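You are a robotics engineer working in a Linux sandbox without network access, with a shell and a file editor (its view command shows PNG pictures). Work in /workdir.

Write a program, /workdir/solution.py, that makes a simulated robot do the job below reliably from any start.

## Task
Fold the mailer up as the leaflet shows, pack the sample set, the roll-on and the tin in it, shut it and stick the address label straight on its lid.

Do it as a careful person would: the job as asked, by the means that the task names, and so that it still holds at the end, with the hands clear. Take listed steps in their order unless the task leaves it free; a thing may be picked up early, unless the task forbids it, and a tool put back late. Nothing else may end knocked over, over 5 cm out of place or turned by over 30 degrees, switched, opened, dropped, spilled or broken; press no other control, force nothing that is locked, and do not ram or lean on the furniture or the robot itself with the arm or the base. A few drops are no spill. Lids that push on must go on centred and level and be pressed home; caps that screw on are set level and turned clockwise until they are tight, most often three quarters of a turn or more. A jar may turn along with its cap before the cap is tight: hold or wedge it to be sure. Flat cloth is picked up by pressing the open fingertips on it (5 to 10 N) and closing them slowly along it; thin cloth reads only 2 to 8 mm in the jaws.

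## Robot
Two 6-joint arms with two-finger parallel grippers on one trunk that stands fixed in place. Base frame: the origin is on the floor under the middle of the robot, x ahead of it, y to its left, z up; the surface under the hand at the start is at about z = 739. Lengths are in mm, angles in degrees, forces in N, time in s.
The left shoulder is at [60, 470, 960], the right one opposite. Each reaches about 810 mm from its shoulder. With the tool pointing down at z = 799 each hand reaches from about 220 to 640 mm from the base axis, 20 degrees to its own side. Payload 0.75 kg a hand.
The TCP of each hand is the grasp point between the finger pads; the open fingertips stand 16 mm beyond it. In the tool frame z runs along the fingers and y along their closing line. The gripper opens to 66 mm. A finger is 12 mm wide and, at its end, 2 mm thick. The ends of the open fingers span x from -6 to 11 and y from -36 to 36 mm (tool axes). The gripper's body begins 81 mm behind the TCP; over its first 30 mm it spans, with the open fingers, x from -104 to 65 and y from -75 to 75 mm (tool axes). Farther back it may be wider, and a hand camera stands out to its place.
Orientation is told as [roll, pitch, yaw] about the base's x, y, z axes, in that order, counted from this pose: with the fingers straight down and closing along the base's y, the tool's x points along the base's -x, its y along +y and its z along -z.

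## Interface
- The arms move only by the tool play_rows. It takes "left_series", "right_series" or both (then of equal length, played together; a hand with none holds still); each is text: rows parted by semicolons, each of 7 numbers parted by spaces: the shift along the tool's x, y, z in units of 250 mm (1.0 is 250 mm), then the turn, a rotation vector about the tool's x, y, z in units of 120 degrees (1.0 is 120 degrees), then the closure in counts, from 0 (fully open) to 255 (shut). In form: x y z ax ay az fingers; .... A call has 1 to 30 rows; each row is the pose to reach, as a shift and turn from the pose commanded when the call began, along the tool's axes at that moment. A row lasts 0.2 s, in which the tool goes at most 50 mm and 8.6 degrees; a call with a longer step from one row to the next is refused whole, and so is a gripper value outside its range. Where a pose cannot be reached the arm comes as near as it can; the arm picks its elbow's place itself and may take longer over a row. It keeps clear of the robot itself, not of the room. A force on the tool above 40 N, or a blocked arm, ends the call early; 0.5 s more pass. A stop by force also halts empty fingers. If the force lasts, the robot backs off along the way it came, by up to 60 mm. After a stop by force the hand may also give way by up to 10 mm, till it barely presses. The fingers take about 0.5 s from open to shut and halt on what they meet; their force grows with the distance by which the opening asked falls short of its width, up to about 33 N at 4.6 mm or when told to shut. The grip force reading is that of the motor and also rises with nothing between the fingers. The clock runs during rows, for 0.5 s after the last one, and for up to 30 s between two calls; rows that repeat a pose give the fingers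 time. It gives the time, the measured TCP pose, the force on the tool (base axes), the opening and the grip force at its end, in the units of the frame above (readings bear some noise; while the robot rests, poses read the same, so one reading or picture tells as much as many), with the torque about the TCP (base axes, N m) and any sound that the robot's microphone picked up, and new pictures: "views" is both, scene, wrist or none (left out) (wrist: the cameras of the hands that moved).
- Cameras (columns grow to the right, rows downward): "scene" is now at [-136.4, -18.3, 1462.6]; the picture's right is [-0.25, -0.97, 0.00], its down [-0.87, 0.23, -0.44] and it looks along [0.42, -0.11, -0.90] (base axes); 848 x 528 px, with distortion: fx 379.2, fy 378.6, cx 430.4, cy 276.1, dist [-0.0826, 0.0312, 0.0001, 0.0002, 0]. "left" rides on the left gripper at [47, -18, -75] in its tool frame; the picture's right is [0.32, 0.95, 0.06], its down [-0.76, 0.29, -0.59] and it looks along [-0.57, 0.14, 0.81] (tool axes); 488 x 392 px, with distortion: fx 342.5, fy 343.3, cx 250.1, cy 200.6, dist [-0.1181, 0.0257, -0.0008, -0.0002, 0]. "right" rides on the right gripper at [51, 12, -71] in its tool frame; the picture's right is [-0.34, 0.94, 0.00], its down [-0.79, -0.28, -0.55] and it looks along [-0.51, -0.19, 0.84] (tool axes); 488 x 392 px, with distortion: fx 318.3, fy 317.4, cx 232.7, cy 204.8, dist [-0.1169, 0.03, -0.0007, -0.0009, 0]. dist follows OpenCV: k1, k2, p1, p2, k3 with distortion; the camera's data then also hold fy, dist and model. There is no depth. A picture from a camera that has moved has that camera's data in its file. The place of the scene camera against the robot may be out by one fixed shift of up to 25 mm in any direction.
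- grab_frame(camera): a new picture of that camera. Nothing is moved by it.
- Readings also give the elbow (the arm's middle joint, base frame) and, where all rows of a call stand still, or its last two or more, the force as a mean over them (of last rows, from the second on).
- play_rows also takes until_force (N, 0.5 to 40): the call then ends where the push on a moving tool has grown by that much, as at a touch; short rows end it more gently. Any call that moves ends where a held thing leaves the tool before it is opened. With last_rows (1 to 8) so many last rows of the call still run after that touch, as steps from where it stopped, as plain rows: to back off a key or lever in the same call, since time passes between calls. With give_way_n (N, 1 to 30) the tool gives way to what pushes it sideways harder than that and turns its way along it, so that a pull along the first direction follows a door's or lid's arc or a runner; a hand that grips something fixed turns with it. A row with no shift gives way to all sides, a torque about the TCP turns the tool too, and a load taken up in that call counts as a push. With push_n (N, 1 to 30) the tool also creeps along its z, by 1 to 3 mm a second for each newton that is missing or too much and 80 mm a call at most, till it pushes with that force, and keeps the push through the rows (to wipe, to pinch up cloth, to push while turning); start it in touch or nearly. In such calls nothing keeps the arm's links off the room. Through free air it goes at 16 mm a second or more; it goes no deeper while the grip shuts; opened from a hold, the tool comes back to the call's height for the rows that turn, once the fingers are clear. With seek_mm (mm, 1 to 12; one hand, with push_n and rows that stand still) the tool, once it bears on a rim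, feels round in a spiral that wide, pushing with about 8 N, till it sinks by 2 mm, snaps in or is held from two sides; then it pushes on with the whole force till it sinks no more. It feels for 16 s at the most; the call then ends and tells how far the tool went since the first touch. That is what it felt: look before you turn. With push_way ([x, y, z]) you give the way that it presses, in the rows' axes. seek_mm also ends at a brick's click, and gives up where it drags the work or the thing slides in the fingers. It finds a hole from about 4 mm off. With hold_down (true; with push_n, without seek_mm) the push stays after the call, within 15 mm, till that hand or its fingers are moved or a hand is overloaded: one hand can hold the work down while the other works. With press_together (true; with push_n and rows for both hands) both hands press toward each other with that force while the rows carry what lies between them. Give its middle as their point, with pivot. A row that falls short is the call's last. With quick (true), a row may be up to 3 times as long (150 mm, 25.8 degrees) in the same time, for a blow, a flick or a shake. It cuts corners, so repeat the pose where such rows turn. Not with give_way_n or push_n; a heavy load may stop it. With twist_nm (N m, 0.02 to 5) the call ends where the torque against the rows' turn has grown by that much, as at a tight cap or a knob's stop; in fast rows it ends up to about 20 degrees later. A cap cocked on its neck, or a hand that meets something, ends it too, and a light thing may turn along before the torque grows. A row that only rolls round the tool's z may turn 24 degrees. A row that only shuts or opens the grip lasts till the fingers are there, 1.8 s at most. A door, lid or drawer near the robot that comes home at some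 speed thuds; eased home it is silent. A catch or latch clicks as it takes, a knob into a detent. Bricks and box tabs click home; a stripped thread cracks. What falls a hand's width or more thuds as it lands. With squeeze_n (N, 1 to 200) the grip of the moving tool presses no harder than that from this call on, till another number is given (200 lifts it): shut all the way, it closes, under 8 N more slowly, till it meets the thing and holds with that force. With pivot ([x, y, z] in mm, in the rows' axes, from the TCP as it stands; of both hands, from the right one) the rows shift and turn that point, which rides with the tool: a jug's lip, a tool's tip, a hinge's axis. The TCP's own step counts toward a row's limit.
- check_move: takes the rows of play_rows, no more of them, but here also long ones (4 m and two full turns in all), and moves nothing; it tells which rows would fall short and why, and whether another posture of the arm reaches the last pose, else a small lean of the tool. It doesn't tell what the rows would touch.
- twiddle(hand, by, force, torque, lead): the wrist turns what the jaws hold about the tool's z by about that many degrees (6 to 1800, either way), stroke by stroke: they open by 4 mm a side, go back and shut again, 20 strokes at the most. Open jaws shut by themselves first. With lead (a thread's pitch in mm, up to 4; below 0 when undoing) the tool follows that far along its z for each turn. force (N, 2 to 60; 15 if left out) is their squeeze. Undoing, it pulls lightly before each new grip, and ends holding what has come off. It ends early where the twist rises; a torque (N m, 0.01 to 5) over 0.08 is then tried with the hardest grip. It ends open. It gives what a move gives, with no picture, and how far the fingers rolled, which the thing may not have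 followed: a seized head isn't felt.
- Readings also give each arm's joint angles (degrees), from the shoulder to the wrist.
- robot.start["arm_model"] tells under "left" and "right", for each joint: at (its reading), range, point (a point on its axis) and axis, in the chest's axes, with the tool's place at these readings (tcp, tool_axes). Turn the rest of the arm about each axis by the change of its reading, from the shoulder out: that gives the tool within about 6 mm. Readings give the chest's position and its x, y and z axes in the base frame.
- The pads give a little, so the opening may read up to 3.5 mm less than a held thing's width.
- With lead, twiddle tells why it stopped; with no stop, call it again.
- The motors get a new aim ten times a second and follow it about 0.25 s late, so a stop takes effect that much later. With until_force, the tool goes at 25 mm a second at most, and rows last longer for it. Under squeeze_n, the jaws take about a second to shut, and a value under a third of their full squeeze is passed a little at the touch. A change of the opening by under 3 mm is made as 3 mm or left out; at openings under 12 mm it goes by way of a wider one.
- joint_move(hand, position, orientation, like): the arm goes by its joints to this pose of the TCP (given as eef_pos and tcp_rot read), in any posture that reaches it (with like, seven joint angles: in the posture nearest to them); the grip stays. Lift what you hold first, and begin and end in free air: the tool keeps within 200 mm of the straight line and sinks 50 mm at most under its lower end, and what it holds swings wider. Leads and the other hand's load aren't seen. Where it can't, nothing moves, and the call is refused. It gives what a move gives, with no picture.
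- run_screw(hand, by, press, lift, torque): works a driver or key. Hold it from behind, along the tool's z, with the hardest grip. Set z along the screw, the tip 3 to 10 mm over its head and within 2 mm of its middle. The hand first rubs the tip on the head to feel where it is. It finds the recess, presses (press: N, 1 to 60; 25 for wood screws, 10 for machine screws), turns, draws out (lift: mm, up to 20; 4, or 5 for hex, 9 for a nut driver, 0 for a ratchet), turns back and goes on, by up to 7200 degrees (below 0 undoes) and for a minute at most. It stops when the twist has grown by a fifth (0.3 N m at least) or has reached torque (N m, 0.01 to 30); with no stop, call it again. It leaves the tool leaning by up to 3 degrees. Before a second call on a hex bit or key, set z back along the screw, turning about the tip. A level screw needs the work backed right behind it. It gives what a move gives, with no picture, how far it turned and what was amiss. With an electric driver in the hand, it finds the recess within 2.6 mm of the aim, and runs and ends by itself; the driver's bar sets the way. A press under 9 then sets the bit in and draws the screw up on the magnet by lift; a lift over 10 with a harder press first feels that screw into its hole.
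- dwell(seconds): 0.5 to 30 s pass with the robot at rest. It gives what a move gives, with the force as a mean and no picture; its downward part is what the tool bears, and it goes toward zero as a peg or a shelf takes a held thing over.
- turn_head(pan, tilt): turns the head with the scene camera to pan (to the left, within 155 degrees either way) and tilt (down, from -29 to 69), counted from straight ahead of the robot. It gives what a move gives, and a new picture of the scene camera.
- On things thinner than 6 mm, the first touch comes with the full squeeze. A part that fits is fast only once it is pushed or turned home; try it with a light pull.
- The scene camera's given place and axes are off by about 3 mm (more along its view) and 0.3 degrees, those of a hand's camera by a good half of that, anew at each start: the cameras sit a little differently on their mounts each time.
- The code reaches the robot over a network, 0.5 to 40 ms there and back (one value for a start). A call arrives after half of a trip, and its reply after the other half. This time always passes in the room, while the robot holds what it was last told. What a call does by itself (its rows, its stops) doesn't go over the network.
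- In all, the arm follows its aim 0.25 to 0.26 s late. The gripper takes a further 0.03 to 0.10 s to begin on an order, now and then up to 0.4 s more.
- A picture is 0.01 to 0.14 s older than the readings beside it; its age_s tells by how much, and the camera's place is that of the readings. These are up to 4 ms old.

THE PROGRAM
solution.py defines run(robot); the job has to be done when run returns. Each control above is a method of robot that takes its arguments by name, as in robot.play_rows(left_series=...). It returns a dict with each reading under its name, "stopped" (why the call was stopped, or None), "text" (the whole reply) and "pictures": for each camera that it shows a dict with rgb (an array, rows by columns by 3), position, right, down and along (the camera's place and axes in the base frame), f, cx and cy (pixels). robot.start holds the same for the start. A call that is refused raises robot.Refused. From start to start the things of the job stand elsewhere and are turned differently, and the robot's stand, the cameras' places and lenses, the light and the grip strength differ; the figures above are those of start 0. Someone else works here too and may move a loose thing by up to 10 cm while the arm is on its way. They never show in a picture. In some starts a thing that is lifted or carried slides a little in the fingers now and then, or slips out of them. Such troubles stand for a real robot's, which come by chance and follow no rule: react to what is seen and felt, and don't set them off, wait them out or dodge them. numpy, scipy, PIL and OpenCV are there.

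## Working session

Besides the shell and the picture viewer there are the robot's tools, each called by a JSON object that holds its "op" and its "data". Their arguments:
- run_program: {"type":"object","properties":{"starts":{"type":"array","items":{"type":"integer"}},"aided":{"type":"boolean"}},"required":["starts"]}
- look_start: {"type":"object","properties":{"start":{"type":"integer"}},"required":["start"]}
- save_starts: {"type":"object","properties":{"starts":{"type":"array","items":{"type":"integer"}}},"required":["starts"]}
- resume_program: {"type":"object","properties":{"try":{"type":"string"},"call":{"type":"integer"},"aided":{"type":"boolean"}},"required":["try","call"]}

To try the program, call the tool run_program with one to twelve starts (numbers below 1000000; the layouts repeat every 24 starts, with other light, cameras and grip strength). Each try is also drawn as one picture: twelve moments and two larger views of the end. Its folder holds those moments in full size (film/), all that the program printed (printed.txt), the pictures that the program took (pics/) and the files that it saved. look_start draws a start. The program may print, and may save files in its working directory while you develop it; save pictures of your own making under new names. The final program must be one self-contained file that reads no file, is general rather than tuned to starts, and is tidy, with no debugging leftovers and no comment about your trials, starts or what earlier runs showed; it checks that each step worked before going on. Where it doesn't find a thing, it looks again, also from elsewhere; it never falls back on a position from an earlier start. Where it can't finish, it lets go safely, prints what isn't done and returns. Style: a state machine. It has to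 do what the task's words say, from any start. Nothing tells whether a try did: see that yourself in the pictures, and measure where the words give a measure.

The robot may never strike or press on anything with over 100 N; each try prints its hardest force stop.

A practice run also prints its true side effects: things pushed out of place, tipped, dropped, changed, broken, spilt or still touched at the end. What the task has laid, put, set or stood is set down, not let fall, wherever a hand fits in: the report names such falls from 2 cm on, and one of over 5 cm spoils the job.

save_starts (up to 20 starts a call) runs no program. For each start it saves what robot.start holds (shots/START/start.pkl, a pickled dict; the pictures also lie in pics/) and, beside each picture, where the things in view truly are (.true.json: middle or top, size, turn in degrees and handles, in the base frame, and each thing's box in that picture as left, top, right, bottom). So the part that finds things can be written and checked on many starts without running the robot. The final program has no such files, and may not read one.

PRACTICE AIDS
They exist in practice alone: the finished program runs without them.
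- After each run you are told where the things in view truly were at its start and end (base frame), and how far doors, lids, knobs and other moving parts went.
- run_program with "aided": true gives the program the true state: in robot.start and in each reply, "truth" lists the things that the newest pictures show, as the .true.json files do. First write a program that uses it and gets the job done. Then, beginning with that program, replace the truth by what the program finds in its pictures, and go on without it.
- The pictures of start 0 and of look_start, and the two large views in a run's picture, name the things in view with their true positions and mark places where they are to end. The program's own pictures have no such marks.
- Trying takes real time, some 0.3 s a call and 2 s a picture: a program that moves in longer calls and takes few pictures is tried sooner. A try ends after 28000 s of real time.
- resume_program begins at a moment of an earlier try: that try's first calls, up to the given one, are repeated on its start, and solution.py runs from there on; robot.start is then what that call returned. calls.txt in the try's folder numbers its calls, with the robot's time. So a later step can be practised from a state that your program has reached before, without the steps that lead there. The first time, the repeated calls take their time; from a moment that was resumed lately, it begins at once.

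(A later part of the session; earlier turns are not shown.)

{"op": "run_program", "data": {"starts": [158,159,160,161,162,163,164,165,166,167,168,169]}}

```text
start 158: the program ran to its end; ended at 1143 s after 684 calls; force stops 0; side effects: none; picture: runs/097_start158/film.png
truly, at the start (base frame, mm): mailer middle [276.0, 40.0, 731.0], turned -86.0 degrees; sample set middle [454.0, 285.0, 738.0], turned 111.0 degrees; mailer inside top [280.0, 40.0, 733.0], turned -86.0 degrees; roll-on middle [623.0, 226.0, 738.0], turned -102.0 degrees; tin middle [366.0, 318.0, 738.0], turned -65.0 degrees; address label middle [523.0, -301.0, 805.0], turned -86.0 degrees; mailer right back ear middle [378.0, -74.0, 731.0], turned to 0.0 degrees (shut 90.0, open 0.0); mailer left inner wall middle [261.0, 251.0, 731.0], turned to 0.0 degrees (shut 90.0, open 0.0); mailer left back ear middle [360.0, 168.0, 731.0], turned to 0.0 degrees (shut 90.0, open 0.0); mailer right outer wall middle [286.0, -93.0, 731.0], turned to -0.0 degrees (shut 90.0, open 0.0); mailer left lid wing middle [455.0, 167.0, 731.0], turned to 0.0 degrees (shut 90.0, open 0.0); mailer left wall top middle [264.0, 213.0, 731.0], turned to 0.0 degrees (shut 90.0, open 0.0); mailer back wall middle [371.0, 47.0, 731.0], turned to -0.0 degrees (shut 90.0, open 0.0); mailer right wall top middle [289.0, -132.0, 731.0], turned to 0.0 degrees (shut 90.0, open 0.0); mailer right lid wing middle [471.0, -60.0, 731.0], turned to 0.0 degrees (shut 90.0, open 0.0); mailer left outer wall middle [267.0, 174.0, 731.0], turned to -0.0 degrees (shut 90.0, open 0.0)
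truly, at the end (base frame, mm): address label middle [376.0, -37.0, 802.0], turned -89.0 degrees; mailer right wall top middle [374.0, -120.0, 802.0], turned to 93.0 degrees (shut 90.0, open 0.0); mailer left wall top middle [374.0, 71.0, 802.0], turned to 93.3 degrees (shut 90.0, open 0.0); mailer right outer wall middle [374.0, -123.0, 767.0], turned to 89.6 degrees (shut 90.0, open 0.0); mailer left outer wall middle [374.0, 74.0, 767.0], turned to 89.6 degrees (shut 90.0, open 0.0); mailer right inner wall middle [374.0, -116.0, 767.0], turned to 86.4 degrees (shut 90.0, open 0.0); mailer left inner wall middle [374.0, 67.0, 767.0], turned to 86.1 degrees (shut 90.0, open 0.0); label feeder middle [566.0, -298.0, 767.0], turned -85.0 degrees; mailer lid middle [374.0, -24.0, 800.0], turned to 91.3 degrees (shut 90.0, open 0.0); mailer front wall middle [314.0, -25.0, 767.0], turned to 89.3 degrees (shut 90.0, open 0.0); mailer tuck flap middle [317.0, -25.0, 766.0], turned to 88.4 degrees (shut 90.0, open 0.0); mailer back wall middle [432.0, -24.0, 767.0], turned to 91.0 degrees (shut 90.0, open 0.0); face cloth middle [429.0, -582.0, 756.0], its own corners [[397.0, -526.0, 735.0], [464.0, -619.0, 737.0], [502.0, -680.0, 735.0], [464.0, -534.0, 766.0]], 23% lying open
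truly, parts that move: mailer right back ear turns from 90 (shut) to 0 (open) degrees: 0 at the start, 0 to 147.6 on the way, 90 at the end; mailer left inner wall turns from 90 (shut) to 0 (open) degrees: 0 at the start, 0 to 110.2 on the way, 86.1 at the end; mailer left back ear turns from 90 (shut) to 0 (open) degrees: 0 at the start, 0 to 147.1 on the way, 89.5 at the end; mailer right outer wall turns from 90 (shut) to 0 (open) degrees: -0 at the start, -0.1 to 90.4 on the way, 89.6 at the end; mailer left lid wing turns from 90 (shut) to 0 (open) degrees: 0 at the start, -0.1 to 158 on the way, 93.7 at the end; mailer left wall top turns from 90 (shut) to 0 (open) degrees: 0 at the start, 0 to 96 on the way, 93.3 at the end; mailer back wall turns from 90 (shut) to 0 (open) degrees: -0 at the start, -0 to 91.1 on the way, 91 at the end; mailer right wall top turns from 90 (shut) to 0 (open) degrees: 0 at the start, 0 to 97.7 on the way, 93 at the end

start 159: the program ran to its end; ended at 1120 s after 666 calls; force stops 0; side effects: none; picture: runs/097_start159/film.png
truly, at the start (base frame, mm): mailer middle [322.0, -56.0, 737.0], turned -117.0 degrees; sample set middle [465.0, 225.0, 744.0], turned -149.0 degrees; mailer inside top [326.0, -58.0, 739.0], turned -117.0 degrees; roll-on middle [560.0, 79.0, 744.0], turned -27.0 degrees; tin middle [247.0, 152.0, 744.0], turned -179.0 degrees; address label middle [426.0, -448.0, 811.0], turned -66.0 degrees; mailer left front ear middle [295.0, 94.0, 737.0], turned to -0.0 degrees (shut 90.0, open 0.0); mailer left wall top middle [402.0, 97.0, 737.0], turned to 0.0 degrees (shut 90.0, open 0.0); mailer left outer wall middle [384.0, 63.0, 737.0], turned to -0.0 degrees (shut 90.0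, open 0.0); mailer left inner wall middle [419.0, 131.0, 737.0], turned to 0.0 degrees (shut 90.0, open 0.0); mailer right back ear middle [349.0, -207.0, 737.0], turned to 0.0 degrees (shut 90.0, open 0.0); mailer right lid wing middle [437.0, -243.0, 737.0], turned to 0.0 degrees (shut 90.0, open 0.0); mailer front wall middle [239.0, -13.0, 737.0], turned to 0.0 degrees (shut 90.0, open 0.0); mailer left back ear middle [461.0, 9.0, 737.0], turned to 0.0 degrees (shut 90.0, open 0.0); mailer right outer wall middle [261.0, -175.0, 737.0], turned to -0.0 degrees (shut 90.0, open 0.0); mailer right wall top middle [243.0, -210.0, 737.0], turned to 0.0 degrees (shut 90.0, open 0.0)
truly, at the end (base frame, mm): address label middle [377.0, -34.0, 808.0], turned -91.0 degrees; mailer right wall top middle [375.0, -117.0, 808.0], turned to 92.9 degrees (shut 90.0, open 0.0); mailer left wall top middle [375.0, 73.0, 808.0], turned to 93.3 degrees (shut 90.0, open 0.0); label feeder middle [466.0, -431.0, 773.0], turned -66.0 degrees; mailer right outer wall middle [375.0, -120.0, 773.0], turned to 89.6 degrees (shut 90.0, open 0.0); mailer left outer wall middle [375.0, 77.0, 773.0], turned to 89.6 degrees (shut 90.0, open 0.0); mailer right inner wall middle [375.0, -113.0, 773.0], turned to 86.6 degrees (shut 90.0, open 0.0); mailer left lid wing middle [376.0, 64.0, 780.0], turned to 92.3 degrees (shut 90.0, open 0.0); mailer left inner wall middle [375.0, 70.0, 773.0], turned to 86.1 degrees (shut 90.0, open 0.0); mailer lid middle [375.0, -22.0, 806.0], turned to 91.3 degrees (shut 90.0, open 0.0); mailer front wall middle [315.0, -22.0, 773.0], turned to 89.3 degrees (shut 90.0, open 0.0); mailer tuck flap middle [318.0, -22.0, 772.0], turned to 88.3 degrees (shut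 90.0, open 0.0); mailer back wall middle [433.0, -22.0, 773.0], turned to 91.0 degrees (shut 90.0, open 0.0)
truly, parts that move: mailer left front ear turns from 90 (shut) to 0 (open) degrees: -0 at the start, -24.7 to 145.6 on the way, 89.5 at the end; mailer left wall top turns from 90 (shut) to 0 (open) degrees: 0 at the start, 0 to 94.5 on the way, 93.3 at the end; mailer left outer wall turns from 90 (shut) to 0 (open) degrees: -0 at the start, -0 to 90.3 on the way, 89.6 at the end; mailer left inner wall turns from 90 (shut) to 0 (open) degrees: 0 at the start, 0 to 110.7 on the way, 86.1 at the end; mailer right back ear turns from 90 (shut) to 0 (open) degrees: 0 at the start, 0 to 147.6 on the way, 89.7 at the end; mailer right lid wing turns from 90 (shut) to 0 (open) degrees: 0 at the start, 0 to 156.5 on the way, 93 at the end; mailer front wall turns from 90 (shut) to 0 (open) degrees: 0 at the start, 0 to 146.9 on the way, 89.3 at the end; mailer left back ear turns from 90 (shut) to 0 (open) degrees: 0 at the start, 0 to 146.8 on the way, 89.5 at the end

start 160: the program ran to its end; ended at 1205 s after 733 calls; force stops 0; side effects: none; picture: runs/097_start160/film.png
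truly, at the start (base frame, mm): mailer middle [317.0, -72.0, 734.0], turned -73.0 degrees; sample set middle [406.0, 211.0, 741.0], turned -106.0 degrees; mailer inside top [321.0, -71.0, 736.0], turned -73.0 degrees; roll-on middle [578.0, 145.0, 741.0], turned 128.0 degrees; tin middle [317.0, 199.0, 741.0], turned 128.0 degrees; address label middle [409.0, -429.0, 808.0], turned -112.0 degrees; mailer right outer wall middle [356.0, -200.0, 734.0], turned to -0.0 degrees (shut 90.0, open 0.0); mailer right front ear middle [263.0, -215.0, 734.0], turned to -0.0 degrees (shut 90.0, open 0.0); mailer front wall middle [227.0, -100.0, 734.0], turned to 0.0 degrees (shut 90.0, open 0.0); mailer right wall top middle [367.0, -238.0, 734.0], turned to 0.0 degrees (shut 90.0, open 0.0); mailer left inner wall middle [255.0, 130.0, 734.0], turned to 0.0 degrees (shut 90.0, open 0.0); mailer left wall top middle [266.0, 93.0, 734.0], turned to 0.0 degrees (shut 90.0, open 0.0); mailer right back ear middle [441.0, -161.0, 734.0], turned to 0.0 degrees (shut 90.0, open 0.0); mailer left back ear middle [371.0, 71.0, 734.0], turned to 0.0 degrees (shut 90.0, open 0.0); mailer back wall middle [407.0, -45.0, 734.0], turned to -0.0 degrees (shut 90.0, open 0.0); mailer left outer wall middle [278.0, 56.0, 734.0], turned to -0.0 degrees (shut 90.0, open 0.0)
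truly, at the end (base frame, mm): address label middle [380.0, -40.0, 805.0], turned -89.0 degrees; mailer right wall top middle [377.0, -117.0, 805.0], turned to 93.2 degrees (shut 90.0, open 0.0); mailer left wall top middle [377.0, 73.0, 805.0], turned to 93.4 degrees (shut 90.0, open 0.0); label feeder middle [449.0, -445.0, 770.0], turned -112.0 degrees; mailer right outer wall middle [377.0, -121.0, 770.0], turned to 89.6 degrees (shut 90.0, open 0.0); mailer right inner wall middle [377.0, -113.0, 770.0], turned to 86.2 degrees (shut 90.0, open 0.0); mailer left outer wall middle [377.0, 76.0, 770.0], turned to 89.6 degrees (shut 90.0, open 0.0); mailer left lid wing middle [378.0, 64.0, 776.0], turned to 92.3 degrees (shut 90.0, open 0.0); mailer left inner wall middle [377.0, 69.0, 770.0], turned to 86.0 degrees (shut 90.0, open 0.0); mailer lid middle [377.0, -22.0, 803.0], turned to 91.2 degrees (shut 90.0, open 0.0); mailer front wall middle [318.0, -22.0, 769.0], turned to 89.3 degrees (shut 90.0, open 0.0); mailer tuck flap middle [321.0, -22.0, 768.0], turned to 88.4 degrees (shut 90.0, open 0.0); mailer back wall middle [435.0, -22.0, 770.0], turned to 91.1 degrees (shut 90.0, open 0.0)
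truly, parts that move: mailer right outer wall turns from 90 (shut) to 0 (open) degrees: -0 at the start, -0.1 to 90.3 on the way, 89.6 at the end; mailer right front ear turns from 90 (shut) to 0 (open) degrees: -0 at the start, -24 to 143.2 on the way, 89.5 at the end; mailer front wall turns from 90 (shut) to 0 (open) degrees: 0 at the start, 0 to 146.7 on the way, 89.3 at the end; mailer right wall top turns from 90 (shut) to 0 (open) degrees: 0 at the start, 0 to 94.6 on the way, 93.2 at the end; mailer left inner wall turns from 90 (shut) to 0 (open) degrees: 0 at the start, 0 to 110.9 on the way, 86 at the end; mailer left wall top turns from 90 (shut) to 0 (open) degrees: 0 at the start, 0 to 94.3 on the way, 93.4 at the end; mailer right back ear turns from 90 (shut) to 0 (open) degrees: 0 at the start, -0.4 to 147.7 on the way, 89.5 at the end; mailer left back ear turns from 90 (shut) to 0 (open) degrees: 0 at the start, 0 to 146.3 on the way, 89.5 at the end
START_BACK_WALL: the left back ear stands at 7 degrees
FOLD_RIGHT_EARS: the right back ear stands at -0 degrees
FOLD_LID_FLAPS: the left lid wing stands at 85 degrees

start 161: the program ran to its end; ended at 1136 s after 666 calls; force stops 0; side effects: none; picture: runs/097_start161/film.png
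truly, at the start (base frame, mm): mailer middle [252.0, -78.0, 739.0], turned -86.0 degrees; sample set middle [627.0, 187.0, 745.0], turned -166.0 degrees; mailer inside top [256.0, -78.0, 740.0], turned -86.0 degrees; roll-on middle [432.0, 226.0, 746.0], turned -8.0 degrees; tin middle [294.0, 200.0, 745.0], turned 13.0 degrees; address label middle [459.0, -435.0, 813.0], turned -71.0 degrees; mailer back wall middle [346.0, -71.0, 739.0], turned to -0.0 degrees (shut 90.0, open 0.0); mailer right back ear middle [353.0, -192.0, 739.0], turned to 0.0 degrees (shut 90.0, open 0.0); mailer right outer wall middle [261.0, -212.0, 739.0], turned to -0.0 degrees (shut 90.0, open 0.0); mailer left inner wall middle [237.0, 132.0, 739.0], turned to 0.0 degrees (shut 90.0, open 0.0); mailer left back ear middle [336.0, 50.0, 739.0], turned to 0.0 degrees (shut 90.0, open 0.0); mailer left wall top middle [239.0, 94.0, 739.0], turned to 0.0 degrees (shut 90.0, open 0.0); mailer lid middle [439.0, -65.0, 739.0], turned to -0.0 degrees (shut 90.0, open 0.0); mailer right lid wing middle [447.0, -178.0, 739.0], turned to 0.0 degrees (shut 90.0, open 0.0); mailer right wall top middle [264.0, -251.0, 739.0], turned to 0.0 degrees (shut 90.0, open 0.0); mailer left outer wall middle [242.0, 56.0, 739.0], turned to -0.0 degrees (shut 90.0, open 0.0)
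truly, at the end (base frame, mm): address label middle [370.0, -39.0, 809.0], turned -90.0 degrees; mailer right wall top middle [367.0, -117.0, 810.0], turned to 93.0 degrees (shut 90.0, open 0.0); mailer left wall top middle [368.0, 73.0, 810.0], turned to 92.9 degrees (shut 90.0, open 0.0); mailer right outer wall middle [367.0, -121.0, 775.0], turned to 89.6 degrees (shut 90.0, open 0.0); mailer left outer wall middle [368.0, 76.0, 775.0], turned to 89.6 degrees (shut 90.0, open 0.0); mailer right inner wall middle [367.0, -114.0, 775.0], turned to 86.4 degrees (shut 90.0, open 0.0); mailer left lid wing middle [369.0, 65.0, 781.0], turned to 89.2 degrees (shut 90.0, open 0.0); mailer left inner wall middle [368.0, 69.0, 775.0], turned to 86.5 degrees (shut 90.0, open 0.0); label feeder middle [500.0, -420.0, 775.0], turned -71.0 degrees; mailer lid middle [368.0, -22.0, 808.0], turned to 91.3 degrees (shut 90.0, open 0.0); mailer front wall middle [308.0, -22.0, 774.0], turned to 89.3 degrees (shut 90.0, open 0.0); mailer tuck flap middle [311.0, -22.0, 773.0], turned to 88.4 degrees (shut 90.0, open 0.0); mailer back wall middle [426.0, -23.0, 775.0], turned to 91.0 degrees (shut 90.0, open 0.0)
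truly, parts that move: mailer back wall turns from 90 (shut) to 0 (open) degrees: -0 at the start, -0 to 91.4 on the way, 91 at the end; mailer right back ear turns from 90 (shut) to 0 (open) degrees: 0 at the start, 0 to 149.5 on the way, 89.5 at the end; mailer right outer wall turns from 90 (shut) to 0 (open) degrees: -0 at the start, -0.1 to 90.3 on the way, 89.6 at the end; mailer left inner wall turns from 90 (shut) to 0 (open) degrees: 0 at the start, 0 to 109.9 on the way, 86.5 at the end; mailer left back ear turns from 90 (shut) to 0 (open) degrees: 0 at the start, 0 to 146.5 on the way, 89.5 at the end; mailer left wall top turns from 90 (shut) to 0 (open) degrees: 0 at the start, 0 to 94.1 on the way, 92.9 at the end; mailer lid turns from 90 (shut) to 0 (open) degrees: -0 at the start, -1.5 to 91.3 on the way, 91.3 at the end; mailer right lid wing turns from 90 (shut) to 0 (open) degrees: 0 at the start, -1.5 to 155.5 on the way, 92.6 at the end
SHUT: the lid stands at 82 degrees

start 162: the program ran to its end; ended at 1226 s after 744 calls; force stops 0; side effects: none; picture: runs/097_start162/film.png
truly, at the start (base frame, mm): mailer middle [303.0, -140.0, 733.0], turned -97.0 degrees; sample set middle [260.0, 209.0, 739.0], turned 2.0 degrees; mailer inside top [307.0, -140.0, 734.0], turned -97.0 degrees; roll-on middle [506.0, 103.0, 739.0], turned -170.0 degrees; tin middle [576.0, 49.0, 740.0], turned -155.0 degrees; address label middle [441.0, -405.0, 806.0], turned -99.0 degrees; mailer right back ear middle [382.0, -271.0, 733.0], turned to 0.0 degrees (shut 90.0, open 0.0); mailer right lid wing middle [476.0, -274.0, 733.0], turned to 0.0 degrees (shut 90.0, open 0.0); mailer back wall middle [397.0, -151.0, 733.0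], turned to -0.0 degrees (shut 90.0, open 0.0); mailer lid middle [489.0, -161.0, 733.0], turned to -0.0 degrees (shut 90.0, open 0.0); label feeder middle [484.0, -412.0, 769.0], turned -99.0 degrees; mailer right outer wall middle [288.0, -273.0, 733.0], turned to -0.0 degrees (shut 90.0, open 0.0); mailer left inner wall middle [327.0, 70.0, 733.0], turned to 0.0 degrees (shut 90.0, open 0.0); mailer right wall top middle [283.0, -312.0, 733.0], turned to 0.0 degrees (shut 90.0, open 0.0); mailer left wall top middle [323.0, 32.0, 733.0], turned to 0.0 degrees (shut 90.0, open 0.0); mailer tuck flap middle [578.0, -171.0, 733.0], turned to -0.0 degrees (shut 90.0, open 0.0)
truly, at the end (base frame, mm): address label middle [383.0, -27.0, 803.0], turned -91.0 degrees; mailer right wall top middle [379.0, -107.0, 803.0], turned to 93.9 degrees (shut 90.0, open 0.0); mailer left wall top middle [377.0, 83.0, 804.0], turned to 93.1 degrees (shut 90.0, open 0.0); label feeder middle [484.0, -412.0, 769.0], turned -99.0 degrees; mailer right outer wall middle [379.0, -110.0, 768.0], turned to 89.6 degrees (shut 90.0, open 0.0); mailer left outer wall middle [377.0, 87.0, 768.0], turned to 89.6 degrees (shut 90.0, open 0.0); mailer left lid wing middle [379.0, 76.0, 775.0], turned to 89.2 degrees (shut 90.0, open 0.0); mailer right inner wall middle [379.0, -103.0, 768.0], turned to 85.5 degrees (shut 90.0, open 0.0); mailer left inner wall middle [377.0, 80.0, 768.0], turned to 86.4 degrees (shut 90.0, open 0.0); mailer lid middle [378.0, -12.0, 801.0], turned to 91.3 degrees (shut 90.0, open 0.0); mailer front wall middle [318.0, -12.0, 768.0], turned to 89.3 degrees (shut 90.0, open 0.0); mailer tuck flap middle [322.0, -12.0, 767.0], turned to 88.4 degrees (shut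 90.0, open 0.0); mailer back wall middle [436.0, -11.0, 768.0], turned to 91.0 degrees (shut 90.0, open 0.0); mailer leaflet middle [722.0, -71.0, 864.0], turned -94.0 degrees
truly, parts that move: mailer right back ear turns from 90 (shut) to 0 (open) degrees: 0 at the start, 0 to 148.2 on the way, 89.6 at the end; mailer right lid wing turns from 90 (shut) to 0 (open) degrees: 0 at the start, -0.2 to 158.3 on the way, 94.1 at the end; mailer back wall turns from 90 (shut) to 0 (open) degrees: -0 at the start, -0 to 91.1 on the way, 91 at the end; mailer lid turns from 90 (shut) to 0 (open) degrees: -0 at the start, -1.3 to 91.3 on the way, 91.3 at the end; mailer right outer wall turns from 90 (shut) to 0 (open) degrees: -0 at the start, -0 to 90.3 on the way, 89.6 at the end; mailer left inner wall turns from 90 (shut) to 0 (open) degrees: 0 at the start, 0 to 110.6 on the way, 86.4 at the end; mailer right wall top turns from 90 (shut) to 0 (open) degrees: 0 at the start, 0 to 94.8 on the way, 93.9 at the end; mailer left wall top turns from 90 (shut) to 0 (open) degrees: 0 at the start, 0 to 94.1 on the way, 93.1 at the end
PACK: the fingers do not pass the roll-on
FOLD_LID_FLAPS: the left lid wing stands at 86 degrees

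start 163: the program ran to its end; ended at 1165 s after 677 calls; force stops 0; side effects: none; picture: runs/097_start163/film.png
truly, at the start (base frame, mm): mailer middle [346.0, -114.0, 732.0], turned -117.0 degrees; sample set middle [604.0, 60.0, 738.0], turned -135.0 degrees; mailer inside top [350.0, -116.0, 733.0], turned -117.0 degrees; roll-on middle [496.0, 172.0, 738.0], turned -173.0 degrees; tin middle [321.0, 146.0, 739.0], turned -8.0 degrees; address label middle [455.0, -422.0, 806.0], turned -88.0 degrees; mailer right back ear middle [375.0, -264.0, 732.0], turned to 0.0 degrees (shut 90.0, open 0.0); mailer right outer wall middle [286.0, -233.0, 732.0], turned to -0.0 degrees (shut 90.0, open 0.0); mailer right wall top middle [269.0, -268.0, 732.0], turned to 0.0 degrees (shut 90.0, open 0.0); mailer right lid wing middle [463.0, -299.0, 732.0], turned to 0.0 degrees (shut 90.0, open 0.0); mailer right inner wall middle [251.0, -302.0, 732.0], turned to 0.0 degrees (shut 90.0, open 0.0); mailer left front ear middle [318.0, 37.0, 732.0], turned to -0.0 degrees (shut 90.0, open 0.0); mailer back wall middle [431.0, -156.0, 732.0], turned to -0.0 degrees (shut 90.0, open 0.0); mailer left wall top middle [424.0, 41.0, 732.0], turned to 0.0 degrees (shut 90.0, open 0.0); mailer left outer wall middle [407.0, 6.0, 732.0], turned to -0.0 degrees (shut 90.0, open 0.0); mailer left inner wall middle [441.0, 75.0, 732.0], turned to 0.0 degrees (shut 90.0, open 0.0)
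truly, at the end (base frame, mm): address label middle [372.0, -37.0, 803.0], turned -92.0 degrees; mailer right wall top middle [367.0, -114.0, 803.0], turned to 92.8 degrees (shut 90.0, open 0.0); mailer left wall top middle [371.0, 76.0, 803.0], turned to 93.8 degrees (shut 90.0, open 0.0); mailer right outer wall middle [366.0, -117.0, 768.0], turned to 89.6 degrees (shut 90.0, open 0.0); mailer left outer wall middle [371.0, 80.0, 768.0], turned to 89.6 degrees (shut 90.0, open 0.0); mailer left lid wing middle [372.0, 68.0, 774.0], turned to 90.8 degrees (shut 90.0, open 0.0); mailer right inner wall middle [367.0, -110.0, 768.0], turned to 86.6 degrees (shut 90.0, open 0.0); mailer left inner wall middle [371.0, 73.0, 768.0], turned to 85.6 degrees (shut 90.0, open 0.0); label feeder middle [498.0, -420.0, 768.0], turned -88.0 degrees; mailer lid middle [369.0, -19.0, 801.0], turned to 91.3 degrees (shut 90.0, open 0.0); mailer front wall middle [309.0, -17.0, 767.0], turned to 89.4 degrees (shut 90.0, open 0.0); mailer tuck flap middle [312.0, -17.0, 766.0], turned to 88.3 degrees (shut 90.0, open 0.0); mailer back wall middle [427.0, -20.0, 768.0], turned to 91.0 degrees (shut 90.0, open 0.0)
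truly, parts that move: mailer right back ear turns from 90 (shut) to 0 (open) degrees: 0 at the start, 0 to 146 on the way, 89.5 at the end; mailer right outer wall turns from 90 (shut) to 0 (open) degrees: -0 at the start, -0.1 to 90.3 on the way, 89.6 at the end; mailer right wall top turns from 90 (shut) to 0 (open) degrees: 0 at the start, 0 to 94.2 on the way, 92.8 at the end; mailer right lid wing turns from 90 (shut) to 0 (open) degrees: 0 at the start, -0.8 to 154.2 on the way, 91.6 at the end; mailer right inner wall turns from 90 (shut) to 0 (open) degrees: 0 at the start, 0 to 110.3 on the way, 86.6 at the end; mailer left front ear turns from 90 (shut) to 0 (open) degrees: -0 at the start, -24.1 to 144.1 on the way, 89.5 at the end; mailer back wall turns from 90 (shut) to 0 (open) degrees: -0 at the start, -0 to 91.1 on the way, 91 at the end; mailer left wall top turns from 90 (shut) to 0 (open) degrees: 0 at the start, 0 to 94.5 on the way, 93.8 at the end
LAY_OUT: the tin is not between the fingers

start 164: the program ran to its end; ended at 1073 s after 622 calls; force stops 0; side effects: none; picture: runs/097_start164/film.png
truly, at the start (base frame, mm): mailer middle [324.0, 13.0, 734.0], turned -99.0 degrees; sample set middle [486.0, 205.0, 740.0], turned 2.0 degrees; mailer inside top [328.0, 12.0, 735.0], turned -99.0 degrees; roll-on middle [560.0, 312.0, 740.0], turned -145.0 degrees; tin middle [403.0, 326.0, 741.0], turned 43.0 degrees; address label middle [514.0, -347.0, 807.0], turned -65.0 degrees; mailer left inner wall middle [357.0, 221.0, 734.0], turned to 0.0 degrees (shut 90.0, open 0.0); mailer left wall top middle [351.0, 183.0, 734.0], turned to 0.0 degrees (shut 90.0, open 0.0); mailer left outer wall middle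 [344.0, 145.0, 734.0], turned to -0.0 degrees (shut 90.0, open 0.0); mailer right outer wall middle [303.0, -120.0, 734.0], turned to -0.0 degrees (shut 90.0, open 0.0); mailer right front ear middle [213.0, -93.0, 734.0], turned to -0.0 degrees (shut 90.0, open 0.0); mailer right wall top middle [297.0, -158.0, 734.0], turned to 0.0 degrees (shut 90.0, open 0.0); mailer left front ear middle [250.0, 147.0, 734.0], turned to -0.0 degrees (shut 90.0, open 0.0); mailer left back ear middle [435.0, 118.0, 734.0], turned to 0.0 degrees (shut 90.0, open 0.0); mailer front wall middle [230.0, 27.0, 734.0], turned to 0.0 degrees (shut 90.0, open 0.0); mailer right inner wall middle [291.0, -196.0, 734.0], turned to 0.0 degrees (shut 90.0, open 0.0)
truly, at the end (base frame, mm): address label middle [372.0, -32.0, 804.0], turned -92.0 degrees; mailer right wall top middle [368.0, -111.0, 804.0], turned to 93.2 degrees (shut 90.0, open 0.0); mailer left wall top middle [372.0, 80.0, 804.0], turned to 93.0 degrees (shut 90.0, open 0.0); mailer right outer wall middle [368.0, -114.0, 769.0], turned to 89.6 degrees (shut 90.0, open 0.0); mailer left outer wall middle [372.0, 83.0, 769.0], turned to 89.6 degrees (shut 90.0, open 0.0); mailer right inner wall middle [368.0, -107.0, 769.0], turned to 86.2 degrees (shut 90.0, open 0.0); mailer left inner wall middle [372.0, 76.0, 769.0], turned to 86.4 degrees (shut 90.0, open 0.0); label feeder middle [552.0, -329.0, 770.0], turned -65.0 degrees; mailer lid middle [370.0, -16.0, 802.0], turned to 91.3 degrees (shut 90.0, open 0.0); mailer front wall middle [311.0, -14.0, 769.0], turned to 89.3 degrees (shut 90.0, open 0.0); mailer tuck flap middle [314.0, -14.0, 768.0], turned to 88.4 degrees (shut 90.0, open 0.0); mailer back wall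 middle [428.0, -17.0, 769.0], turned to 91.0 degrees (shut 90.0, open 0.0); face cloth middle [380.0, -618.0, 758.0], its own corners [[350.0, -560.0, 737.0], [413.0, -656.0, 739.0], [447.0, -719.0, 737.0], [417.0, -571.0, 768.0]], 23% lying open
truly, parts that move: mailer left inner wall turns from 90 (shut) to 0 (open) degrees: 0 at the start, 0 to 109.8 on the way, 86.4 at the end; mailer left wall top turns from 90 (shut) to 0 (open) degrees: 0 at the start, 0 to 94.1 on the way, 93 at the end; mailer left outer wall turns from 90 (shut) to 0 (open) degrees: -0 at the start, -0 to 90.4 on the way, 89.6 at the end; mailer right outer wall turns from 90 (shut) to 0 (open) degrees: -0 at the start, -0 to 90.3 on the way, 89.6 at the end; mailer right front ear turns from 90 (shut) to 0 (open) degrees: -0 at the start, -22.6 to 144.5 on the way, 89.5 at the end; mailer right wall top turns from 90 (shut) to 0 (open) degrees: 0 at the start, 0 to 94.2 on the way, 93.2 at the end; mailer left front ear turns from 90 (shut) to 0 (open) degrees: -0 at the start, -22.6 to 145.6 on the way, 89.5 at the end; mailer left back ear turns from 90 (shut) to 0 (open) degrees: 0 at the start, 0 to 148.9 on the way, 89.5 at the end

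start 165: the program ran to its end; ended at 1151 s after 692 calls; force stops 0; side effects: none; picture: runs/097_start165/film.png
truly, at the start (base frame, mm): mailer middle [322.0, -170.0, 740.0], turned -99.0 degrees; sample set middle [589.0, 85.0, 747.0], turned 108.0 degrees; mailer inside top [326.0, -170.0, 742.0], turned -99.0 degrees; roll-on middle [468.0, 109.0, 746.0], turned -95.0 degrees; tin middle [276.0, 142.0, 747.0], turned 172.0 degrees; address label middle [422.0, -415.0, 814.0], turned -96.0 degrees; mailer left inner wall middle [354.0, 39.0, 740.0], turned to 0.0 degrees (shut 90.0, open 0.0); mailer left wall top middle [349.0, 1.0, 740.0], turned to 0.0 degrees (shut 90.0, open 0.0); mailer left outer wall middle [343.0, -37.0, 740.0], turned to -0.0 degrees (shut 90.0, open 0.0); mailer left front ear middle [249.0, -35.0, 740.0], turned to -0.0 degrees (shut 90.0, open 0.0); mailer left back ear middle [433.0, -64.0, 740.0], turned to 0.0 degrees (shut 90.0, open 0.0); mailer right outer wall middle [301.0, -302.0, 740.0], turned to -0.0 degrees (shut 90.0, open 0.0); mailer right back ear middle [395.0, -304.0, 740.0], turned to 0.0 degrees (shut 90.0, open 0.0); mailer back wall middle [416.0, -184.0, 740.0], turned to -0.0 degrees (shut 90.0, open 0.0); mailer right wall top middle [295.0, -341.0, 740.0], turned to 0.0 degrees (shut 90.0, open 0.0); mailer right front ear middle [211.0, -275.0, 740.0], turned to -0.0 degrees (shut 90.0, open 0.0)
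truly, at the end (base frame, mm): address label middle [372.0, -26.0, 811.0], turned -91.0 degrees; mailer right wall top middle [368.0, -105.0, 811.0], turned to 92.5 degrees (shut 90.0, open 0.0); mailer left wall top middle [373.0, 85.0, 811.0], turned to 93.7 degrees (shut 90.0, open 0.0); mailer left outer wall middle [373.0, 88.0, 776.0], turned to 89.6 degrees (shut 90.0, open 0.0); mailer right outer wall middle [367.0, -108.0, 776.0], turned to 89.6 degrees (shut 90.0, open 0.0); label feeder middle [465.0, -420.0, 776.0], turned -96.0 degrees; mailer left lid wing middle [374.0, 76.0, 782.0], turned to 91.6 degrees (shut 90.0, open 0.0); mailer left inner wall middle [373.0, 81.0, 776.0], turned to 85.7 degrees (shut 90.0, open 0.0); mailer right inner wall middle [368.0, -101.0, 776.0], turned to 86.9 degrees (shut 90.0, open 0.0); mailer lid middle [371.0, -10.0, 809.0], turned to 91.3 degrees (shut 90.0, open 0.0); mailer front wall middle [311.0, -8.0, 775.0], turned to 89.3 degrees (shut 90.0, open 0.0); mailer tuck flap middle [314.0, -8.0, 774.0], turned to 88.4 degrees (shut 90.0, open 0.0); mailer back wall middle [429.0, -12.0, 776.0], turned to 91.0 degrees (shut 90.0, open 0.0); mailer leaflet middle [738.0, -127.0, 871.0], turned -93.0 degrees
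truly, parts that move: mailer left inner wall turns from 90 (shut) to 0 (open) degrees: 0 at the start, 0 to 110.5 on the way, 85.7 at the end; mailer left wall top turns from 90 (shut) to 0 (open) degrees: 0 at the start, 0 to 95.6 on the way, 93.7 at the end; mailer left outer wall turns from 90 (shut) to 0 (open) degrees: -0 at the start, -0 to 90.3 on the way, 89.6 at the end; mailer left front ear turns from 90 (shut) to 0 (open) degrees: -0 at the start, -26.2 to 144.8 on the way, 89.5 at the end; mailer left back ear turns from 90 (shut) to 0 (open) degrees: 0 at the start, 0 to 145.2 on the way, 89.5 at the end; mailer right outer wall turns from 90 (shut) to 0 (open) degrees: -0 at the start, -0 to 90.4 on the way, 89.6 at the end; mailer right back ear turns from 90 (shut) to 0 (open) degrees: 0 at the start, 0 to 146.7 on the way, 89.5 at the end; mailer back wall turns from 90 (shut) to 0 (open) degrees: -0 at the start, -0 to 91.3 on the way, 91 at the end

start 166: the program ran to its end; ended at 1158 s after 703 calls; force stops 0; side effects: none; picture: runs/097_start166/film.png
truly, at the start (base frame, mm): mailer middle [292.0, -130.0, 738.0], turned -93.0 degrees; sample set middle [494.0, 97.0, 745.0], turned -177.0 degrees; mailer inside top [296.0, -130.0, 740.0], turned -93.0 degrees; roll-on middle [424.0, 225.0, 744.0], turned -76.0 degrees; tin middle [305.0, 229.0, 745.0], turned 114.0 degrees; address label middle [377.0, -394.0, 812.0], turned -74.0 degrees; mailer left inner wall middle [305.0, 81.0, 738.0], turned to 0.0 degrees (shut 90.0, open 0.0); mailer left wall top middle [303.0, 43.0, 738.0], turned to 0.0 degrees (shut 90.0, open 0.0); mailer right back ear middle [378.0, -257.0, 738.0], turned to 0.0 degrees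 (shut 90.0, open 0.0); mailer left outer wall middle [300.0, 4.0, 738.0], turned to -0.0 degrees (shut 90.0, open 0.0); mailer back wall middle [387.0, -136.0, 738.0], turned to -0.0 degrees (shut 90.0, open 0.0); mailer left back ear middle [393.0, -14.0, 738.0], turned to 0.0 degrees (shut 90.0, open 0.0); mailer right outer wall middle [284.0, -264.0, 738.0], turned to -0.0 degrees (shut 90.0, open 0.0); mailer right lid wing middle [473.0, -254.0, 738.0], turned to 0.0 degrees (shut 90.0, open 0.0); mailer lid middle [480.0, -141.0, 738.0], turned to -0.0 degrees (shut 90.0, open 0.0); mailer right wall top middle [282.0, -303.0, 738.0], turned to 0.0 degrees (shut 90.0, open 0.0)
truly, at the end (base frame, mm): address label middle [378.0, -40.0, 809.0], turned -93.0 degrees; label feeder middle [419.0, -382.0, 774.0], turned -74.0 degrees; mailer left wall top middle [383.0, 76.0, 809.0], turned to 92.9 degrees (shut 90.0, open 0.0); mailer right wall top middle [371.0, -114.0, 809.0], turned to 92.8 degrees (shut 90.0, open 0.0); mailer left outer wall middle [383.0, 79.0, 774.0], turned to 89.6 degrees (shut 90.0, open 0.0); mailer right outer wall middle [371.0, -117.0, 774.0], turned to 89.6 degrees (shut 90.0, open 0.0); mailer left inner wall middle [383.0, 72.0, 774.0], turned to 86.5 degrees (shut 90.0, open 0.0); mailer right inner wall middle [371.0, -110.0, 774.0], turned to 86.6 degrees (shut 90.0, open 0.0); mailer lid middle [377.0, -19.0, 807.0], turned to 91.3 degrees (shut 90.0, open 0.0); mailer front wall middle [318.0, -15.0, 773.0], turned to 89.3 degrees (shut 90.0, open 0.0); mailer tuck flap middle [321.0, -15.0, 772.0], turned to 88.4 degrees (shut 90.0, open 0.0); mailer back wall middle [435.0, -23.0, 774.0], turned to 91.0 degrees (shut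 90.0, open 0.0); face cloth middle [283.0, -659.0, 763.0], its own corners [[261.0, -598.0, 742.0], [312.0, -701.0, 744.0], [338.0, -767.0, 742.0], [325.0, -617.0, 773.0]], 23% lying open
truly, parts that move: mailer left inner wall turns from 90 (shut) to 0 (open) degrees: 0 at the start, 0 to 109.8 on the way, 86.5 at the end; mailer left wall top turns from 90 (shut) to 0 (open) degrees: 0 at the start, 0 to 94.1 on the way, 92.9 at the end; mailer right back ear turns from 90 (shut) to 0 (open) degrees: 0 at the start, 0 to 147.7 on the way, 89.7 at the end; mailer left outer wall turns from 90 (shut) to 0 (open) degrees: -0 at the start, -0 to 90.4 on the way, 89.6 at the end; mailer back wall turns from 90 (shut) to 0 (open) degrees: -0 at the start, -0 to 91.2 on the way, 91 at the end; mailer left back ear turns from 90 (shut) to 0 (open) degrees: 0 at the start, 0 to 147.4 on the way, 89.5 at the end; mailer right outer wall turns from 90 (shut) to 0 (open) degrees: -0 at the start, -0 to 90.3 on the way, 89.6 at the end; mailer right lid wing turns from 90 (shut) to 0 (open) degrees: 0 at the start, -0.1 to 155.3 on the way, 92.4 at the end
PACK: the tin is not between the fingers

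start 167: the program ran to its end; ended at 1186 s after 717 calls; force stops 0; side effects: none; picture: runs/097_start167/film.png
truly, at the start (base frame, mm): mailer middle [289.0, -9.0, 748.0], turned -84.0 degrees; sample set middle [504.0, 277.0, 754.0], turned 110.0 degrees; mailer inside top [293.0, -8.0, 749.0], turned -84.0 degrees; roll-on middle [500.0, 366.0, 754.0], turned 172.0 degrees; tin middle [353.0, 318.0, 754.0], turned 2.0 degrees; address label middle [404.0, -322.0, 821.0], turned -105.0 degrees; mailer back wall middle [383.0, 1.0, 748.0], turned to -0.0 degrees (shut 90.0, open 0.0); mailer right back ear middle [394.0, -120.0, 748.0], turned to 0.0 degrees (shut 90.0, open 0.0); mailer right outer wall middle [302.0, -142.0, 748.0], turned to -0.0 degrees (shut 90.0, open 0.0); mailer right wall top middle [306.0, -181.0, 748.0], turned to 0.0 degrees (shut 90.0, open 0.0); mailer lid middle [475.0, 10.0, 748.0], turned to -0.0 degrees (shut 90.0, open 0.0); mailer right lid wing middle [487.0, -103.0, 748.0], turned to 0.0 degrees (shut 90.0, open 0.0); mailer front wall middle [195.0, -18.0, 748.0], turned to 0.0 degrees (shut 90.0, open 0.0); mailer right front ear middle [208.0, -139.0, 748.0], turned to -0.0 degrees (shut 90.0, open 0.0); mailer right inner wall middle [310.0, -219.0, 748.0], turned to 0.0 degrees (shut 90.0, open 0.0); mailer left back ear middle [369.0, 122.0, 748.0], turned to 0.0 degrees (shut 90.0, open 0.0)
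truly, at the end (base frame, mm): address label middle [381.0, -24.0, 819.0], turned -89.0 degrees; label feeder middle [445.0, -334.0, 784.0], turned -105.0 degrees; mailer right wall top middle [378.0, -102.0, 819.0], turned to 93.5 degrees (shut 90.0, open 0.0); mailer left wall top middle [379.0, 88.0, 819.0], turned to 93.0 degrees (shut 90.0, open 0.0); mailer right outer wall middle [378.0, -105.0, 783.0], turned to 89.6 degrees (shut 90.0, open 0.0); mailer left outer wall middle [379.0, 92.0, 783.0], turned to 89.6 degrees (shut 90.0, open 0.0); mailer right inner wall middle [378.0, -98.0, 783.0], turned to 85.9 degrees (shut 90.0, open 0.0); mailer left lid wing middle [380.0, 79.0, 790.0], turned to 91.7 degrees (shut 90.0, open 0.0); mailer left inner wall middle [379.0, 84.0, 783.0], turned to 86.5 degrees (shut 90.0, open 0.0); mailer lid middle [379.0, -7.0, 816.0], turned to 91.3 degrees (shut 90.0, open 0.0); mailer front wall middle [319.0, -7.0, 783.0], turned to 89.3 degrees (shut 90.0, open 0.0); mailer tuck flap middle [322.0, -7.0, 782.0], turned to 88.3 degrees (shut 90.0, open 0.0); mailer back wall middle [437.0, -7.0, 783.0], turned to 91.0 degrees (shut 90.0, open 0.0); face cloth middle [378.0, -584.0, 772.0], its own corners [[350.0, -526.0, 751.0], [410.0, -623.0, 754.0], [443.0, -687.0, 751.0], [416.0, -539.0, 782.0]], 23% lying open
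truly, parts that move: mailer back wall turns from 90 (shut) to 0 (open) degrees: -0 at the start, -0 to 91.8 on the way, 91 at the end; mailer right back ear turns from 90 (shut) to 0 (open) degrees: 0 at the start, 0 to 152.8 on the way, 89.5 at the end; mailer right outer wall turns from 90 (shut) to 0 (open) degrees: -0 at the start, -0 to 90.4 on the way, 89.6 at the end; mailer right wall top turns from 90 (shut) to 0 (open) degrees: 0 at the start, 0 to 98.2 on the way, 93.5 at the end; mailer lid turns from 90 (shut) to 0 (open) degrees: -0 at the start, -1.3 to 91.3 on the way, 91.3 at the end; mailer right lid wing turns from 90 (shut) to 0 (open) degrees: 0 at the start, 0 to 156 on the way, 92.7 at the end; mailer front wall turns from 90 (shut) to 0 (open) degrees: 0 at the start, 0 to 148.2 on the way, 89.3 at the end; mailer right front ear turns from 90 (shut) to 0 (open) degrees: -0 at the start, -27.8 to 147.1 on the way, 89.5 at the end

start 168: the program ran to its end; ended at 1098 s after 657 calls; force stops 0; side effects: none; picture: runs/097_start168/film.png
truly, at the start (base frame, mm): mailer middle [309.0, -64.0, 741.0], turned -104.0 degrees; sample set middle [464.0, 198.0, 747.0], turned 57.0 degrees; mailer inside top [313.0, -65.0, 742.0], turned -104.0 degrees; roll-on middle [317.0, 266.0, 748.0], turned -45.0 degrees; tin middle [563.0, 298.0, 747.0], turned 45.0 degrees; address label middle [395.0, -345.0, 815.0], turned -109.0 degrees; mailer back wall middle [401.0, -86.0, 741.0], turned to -0.0 degrees (shut 90.0, open 0.0); mailer left inner wall middle [359.0, 141.0, 741.0], turned to 0.0 degrees (shut 90.0, open 0.0); mailer right back ear middle [370.0, -204.0, 741.0], turned to 0.0 degrees (shut 90.0, open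 0.0); mailer right outer wall middle [277.0, -194.0, 741.0], turned to -0.0 degrees (shut 90.0, open 0.0); mailer front wall middle [217.0, -41.0, 741.0], turned to 0.0 degrees (shut 90.0, open 0.0); mailer left wall top middle [350.0, 104.0, 741.0], turned to 0.0 degrees (shut 90.0, open 0.0); mailer right wall top middle [268.0, -231.0, 741.0], turned to 0.0 degrees (shut 90.0, open 0.0); mailer lid middle [491.0, -108.0, 741.0], turned to -0.0 degrees (shut 90.0, open 0.0); mailer left back ear middle [428.0, 32.0, 741.0], turned to 0.0 degrees (shut 90.0, open 0.0); mailer right lid wing middle [464.0, -219.0, 741.0], turned to 0.0 degrees (shut 90.0, open 0.0)
truly, at the end (base frame, mm): address label middle [381.0, -37.0, 811.0], turned -90.0 degrees; label feeder middle [436.0, -359.0, 777.0], turned -109.0 degrees; mailer right wall top middle [378.0, -118.0, 812.0], turned to 93.0 degrees (shut 90.0, open 0.0); mailer left wall top middle [378.0, 72.0, 812.0], turned to 93.7 degrees (shut 90.0, open 0.0); mailer right outer wall middle [378.0, -121.0, 777.0], turned to 89.6 degrees (shut 90.0, open 0.0); mailer left outer wall middle [378.0, 76.0, 777.0], turned to 89.6 degrees (shut 90.0, open 0.0); mailer right inner wall middle [378.0, -114.0, 776.0], turned to 86.4 degrees (shut 90.0, open 0.0); mailer left inner wall middle [378.0, 68.0, 776.0], turned to 85.7 degrees (shut 90.0, open 0.0); mailer lid middle [378.0, -23.0, 809.0], turned to 91.3 degrees (shut 90.0, open 0.0); mailer front wall middle [319.0, -23.0, 776.0], turned to 89.3 degrees (shut 90.0, open 0.0); mailer tuck flap middle [322.0, -23.0, 775.0], turned to 88.4 degrees (shut 90.0, open 0.0); mailer back wall middle [436.0, -23.0, 776.0], turned to 91.0 degrees (shut 90.0, open 0.0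); face cloth middle [332.0, -625.0, 765.0], its own corners [[304.0, -567.0, 744.0], [364.0, -664.0, 747.0], [397.0, -727.0, 744.0], [369.0, -579.0, 776.0]], 23% lying open
truly, parts that move: mailer back wall turns from 90 (shut) to 0 (open) degrees: -0 at the start, -0 to 91.5 on the way, 91 at the end; mailer left inner wall turns from 90 (shut) to 0 (open) degrees: 0 at the start, 0 to 109.7 on the way, 85.7 at the end; mailer right back ear turns from 90 (shut) to 0 (open) degrees: 0 at the start, 0 to 150.2 on the way, 89.5 at the end; mailer right outer wall turns from 90 (shut) to 0 (open) degrees: -0 at the start, -0.1 to 90.4 on the way, 89.6 at the end; mailer front wall turns from 90 (shut) to 0 (open) degrees: 0 at the start, 0 to 147.4 on the way, 89.3 at the end; mailer left wall top turns from 90 (shut) to 0 (open) degrees: 0 at the start, 0 to 94.8 on the way, 93.7 at the end; mailer right wall top turns from 90 (shut) to 0 (open) degrees: 0 at the start, 0 to 94.2 on the way, 93 at the end; mailer lid turns from 90 (shut) to 0 (open) degrees: -0 at the start, -1.5 to 91.3 on the way, 91.3 at the end

start 169: the program ran to its end; ended at 1113 s after 650 calls; force stops 0; side effects: none; picture: runs/097_start169/film.png
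truly, at the start (base frame, mm): mailer middle [313.0, -30.0, 736.0], turned -92.0 degrees; sample set middle [516.0, 222.0, 742.0], turned 88.0 degrees; mailer inside top [317.0, -30.0, 737.0], turned -92.0 degrees; roll-on middle [388.0, 293.0, 743.0], turned -89.0 degrees; tin middle [230.0, 226.0, 742.0], turned -37.0 degrees; address label middle [429.0, -353.0, 809.0], turned -64.0 degrees; mailer right outer wall middle [308.0, -164.0, 736.0], turned to -0.0 degrees (shut 90.0, open 0.0); mailer right back ear middle [402.0, -155.0, 736.0], turned to 0.0 degrees (shut 90.0, open 0.0); mailer back wall middle [407.0, -33.0, 736.0], turned to -0.0 degrees (shut 90.0, open 0.0); mailer right wall top middle [307.0, -203.0, 736.0], turned to 0.0 degrees (shut 90.0, open 0.0); mailer right front ear middle [215.0, -148.0, 736.0], turned to -0.0 degrees (shut 90.0, open 0.0); mailer right inner wall middle [305.0, -241.0, 736.0], turned to 0.0 degrees (shut 90.0, open 0.0); mailer front wall middle [219.0, -27.0, 736.0], turned to 0.0 degrees (shut 90.0, open 0.0); mailer right lid wing middle [496.0, -150.0, 736.0], turned to 0.0 degrees (shut 90.0, open 0.0); mailer lid middle [500.0, -36.0, 736.0], turned to -0.0 degrees (shut 90.0, open 0.0); mailer left inner wall middle [320.0, 181.0, 736.0], turned to 0.0 degrees (shut 90.0, open 0.0)
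truly, at the end (base frame, mm): address label middle [374.0, -31.0, 806.0], turned -94.0 degrees; label feeder middle [468.0, -335.0, 772.0], turned -64.0 degrees; mailer left wall top middle [377.0, 80.0, 806.0], turned to 93.1 degrees (shut 90.0, open 0.0); mailer right wall top middle [367.0, -110.0, 806.0], turned to 92.8 degrees (shut 90.0, open 0.0); mailer left outer wall middle [377.0, 83.0, 771.0], turned to 89.6 degrees (shut 90.0, open 0.0); mailer right outer wall middle [367.0, -113.0, 771.0], turned to 89.6 degrees (shut 90.0, open 0.0); mailer left lid wing middle [378.0, 70.0, 778.0], turned to 92.8 degrees (shut 90.0, open 0.0); mailer left inner wall middle [377.0, 76.0, 771.0], turned to 86.3 degrees (shut 90.0, open 0.0); mailer right inner wall middle [367.0, -106.0, 771.0], turned to 86.6 degrees (shut 90.0, open 0.0); mailer lid middle [372.0, -15.0, 804.0], turned to 91.3 degrees (shut 90.0, open 0.0); mailer front wall middle [313.0, -12.0, 771.0], turned to 89.3 degrees (shut 90.0, open 0.0); mailer tuck flap middle [316.0, -12.0, 770.0], turned to 88.4 degrees (shut 90.0, open 0.0); mailer back wall middle [430.0, -18.0, 771.0], turned to 91.0 degrees (shut 90.0, open 0.0); face cloth middle [366.0, -628.0, 760.0], its own corners [[338.0, -570.0, 739.0], [398.0, -667.0, 741.0], [431.0, -731.0, 739.0], [404.0, -582.0, 770.0]], 23% lying open
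truly, parts that move: mailer right outer wall turns from 90 (shut) to 0 (open) degrees: -0 at the start, -0.1 to 90.4 on the way, 89.6 at the end; mailer right back ear turns from 90 (shut) to 0 (open) degrees: 0 at the start, 0 to 146.8 on the way, 89.6 at the end; mailer back wall turns from 90 (shut) to 0 (open) degrees: -0 at the start, -0 to 91.1 on the way, 91 at the end; mailer right wall top turns from 90 (shut) to 0 (open) degrees: 0 at the start, 0 to 97.3 on the way, 92.8 at the end; mailer right front ear turns from 90 (shut) to 0 (open) degrees: -0 at the start, -22.9 to 141.4 on the way, 89.5 at the end; mailer right inner wall turns from 90 (shut) to 0 (open) degrees: 0 at the start, 0 to 109.4 on the way, 86.6 at the end; mailer front wall turns from 90 (shut) to 0 (open) degrees: 0 at the start, 0 to 146.3 on the way, 89.3 at the end; mailer right lid wing turns from 90 (shut) to 0 (open) degrees: 0 at the start, -0.2 to 156.5 on the way, 92.9 at the end
```

```bash
cd /workdir/dev && cat ends.py && python3 ends.py 097
```

```text
# open box before shutting, and the last scene picture, of each try
import sys,glob,cv2,numpy as np
ims=[]
for run in sorted(glob.glob('../runs/%s*'%sys.argv[1])):
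    S=sorted(glob.glob(run+'/pics/*scene.png')); L=sorted(glob.glob(run+'/pics/*left.png'))
    a=cv2.resize(cv2.imread(S[-7])[130:290,310:500],(285,240),interpolation=cv2.INTER_CUBIC); cv2.putText(a,run[-3:],(3,16),0,.6,(0,255,255),2)
    ims.append(np.hstack([a,cv2.resize(cv2.imread(L[-1])[:,60:428],(225,240),interpolation=cv2.INTER_AREA)]))
while len(ims)%3: ims.append(ims[0]*0)
cv2.imwrite('/workdir/pics/m.png',np.vstack([np.hstack(ims[i:i+3]) for i in range(0,len(ims),3)]))
```

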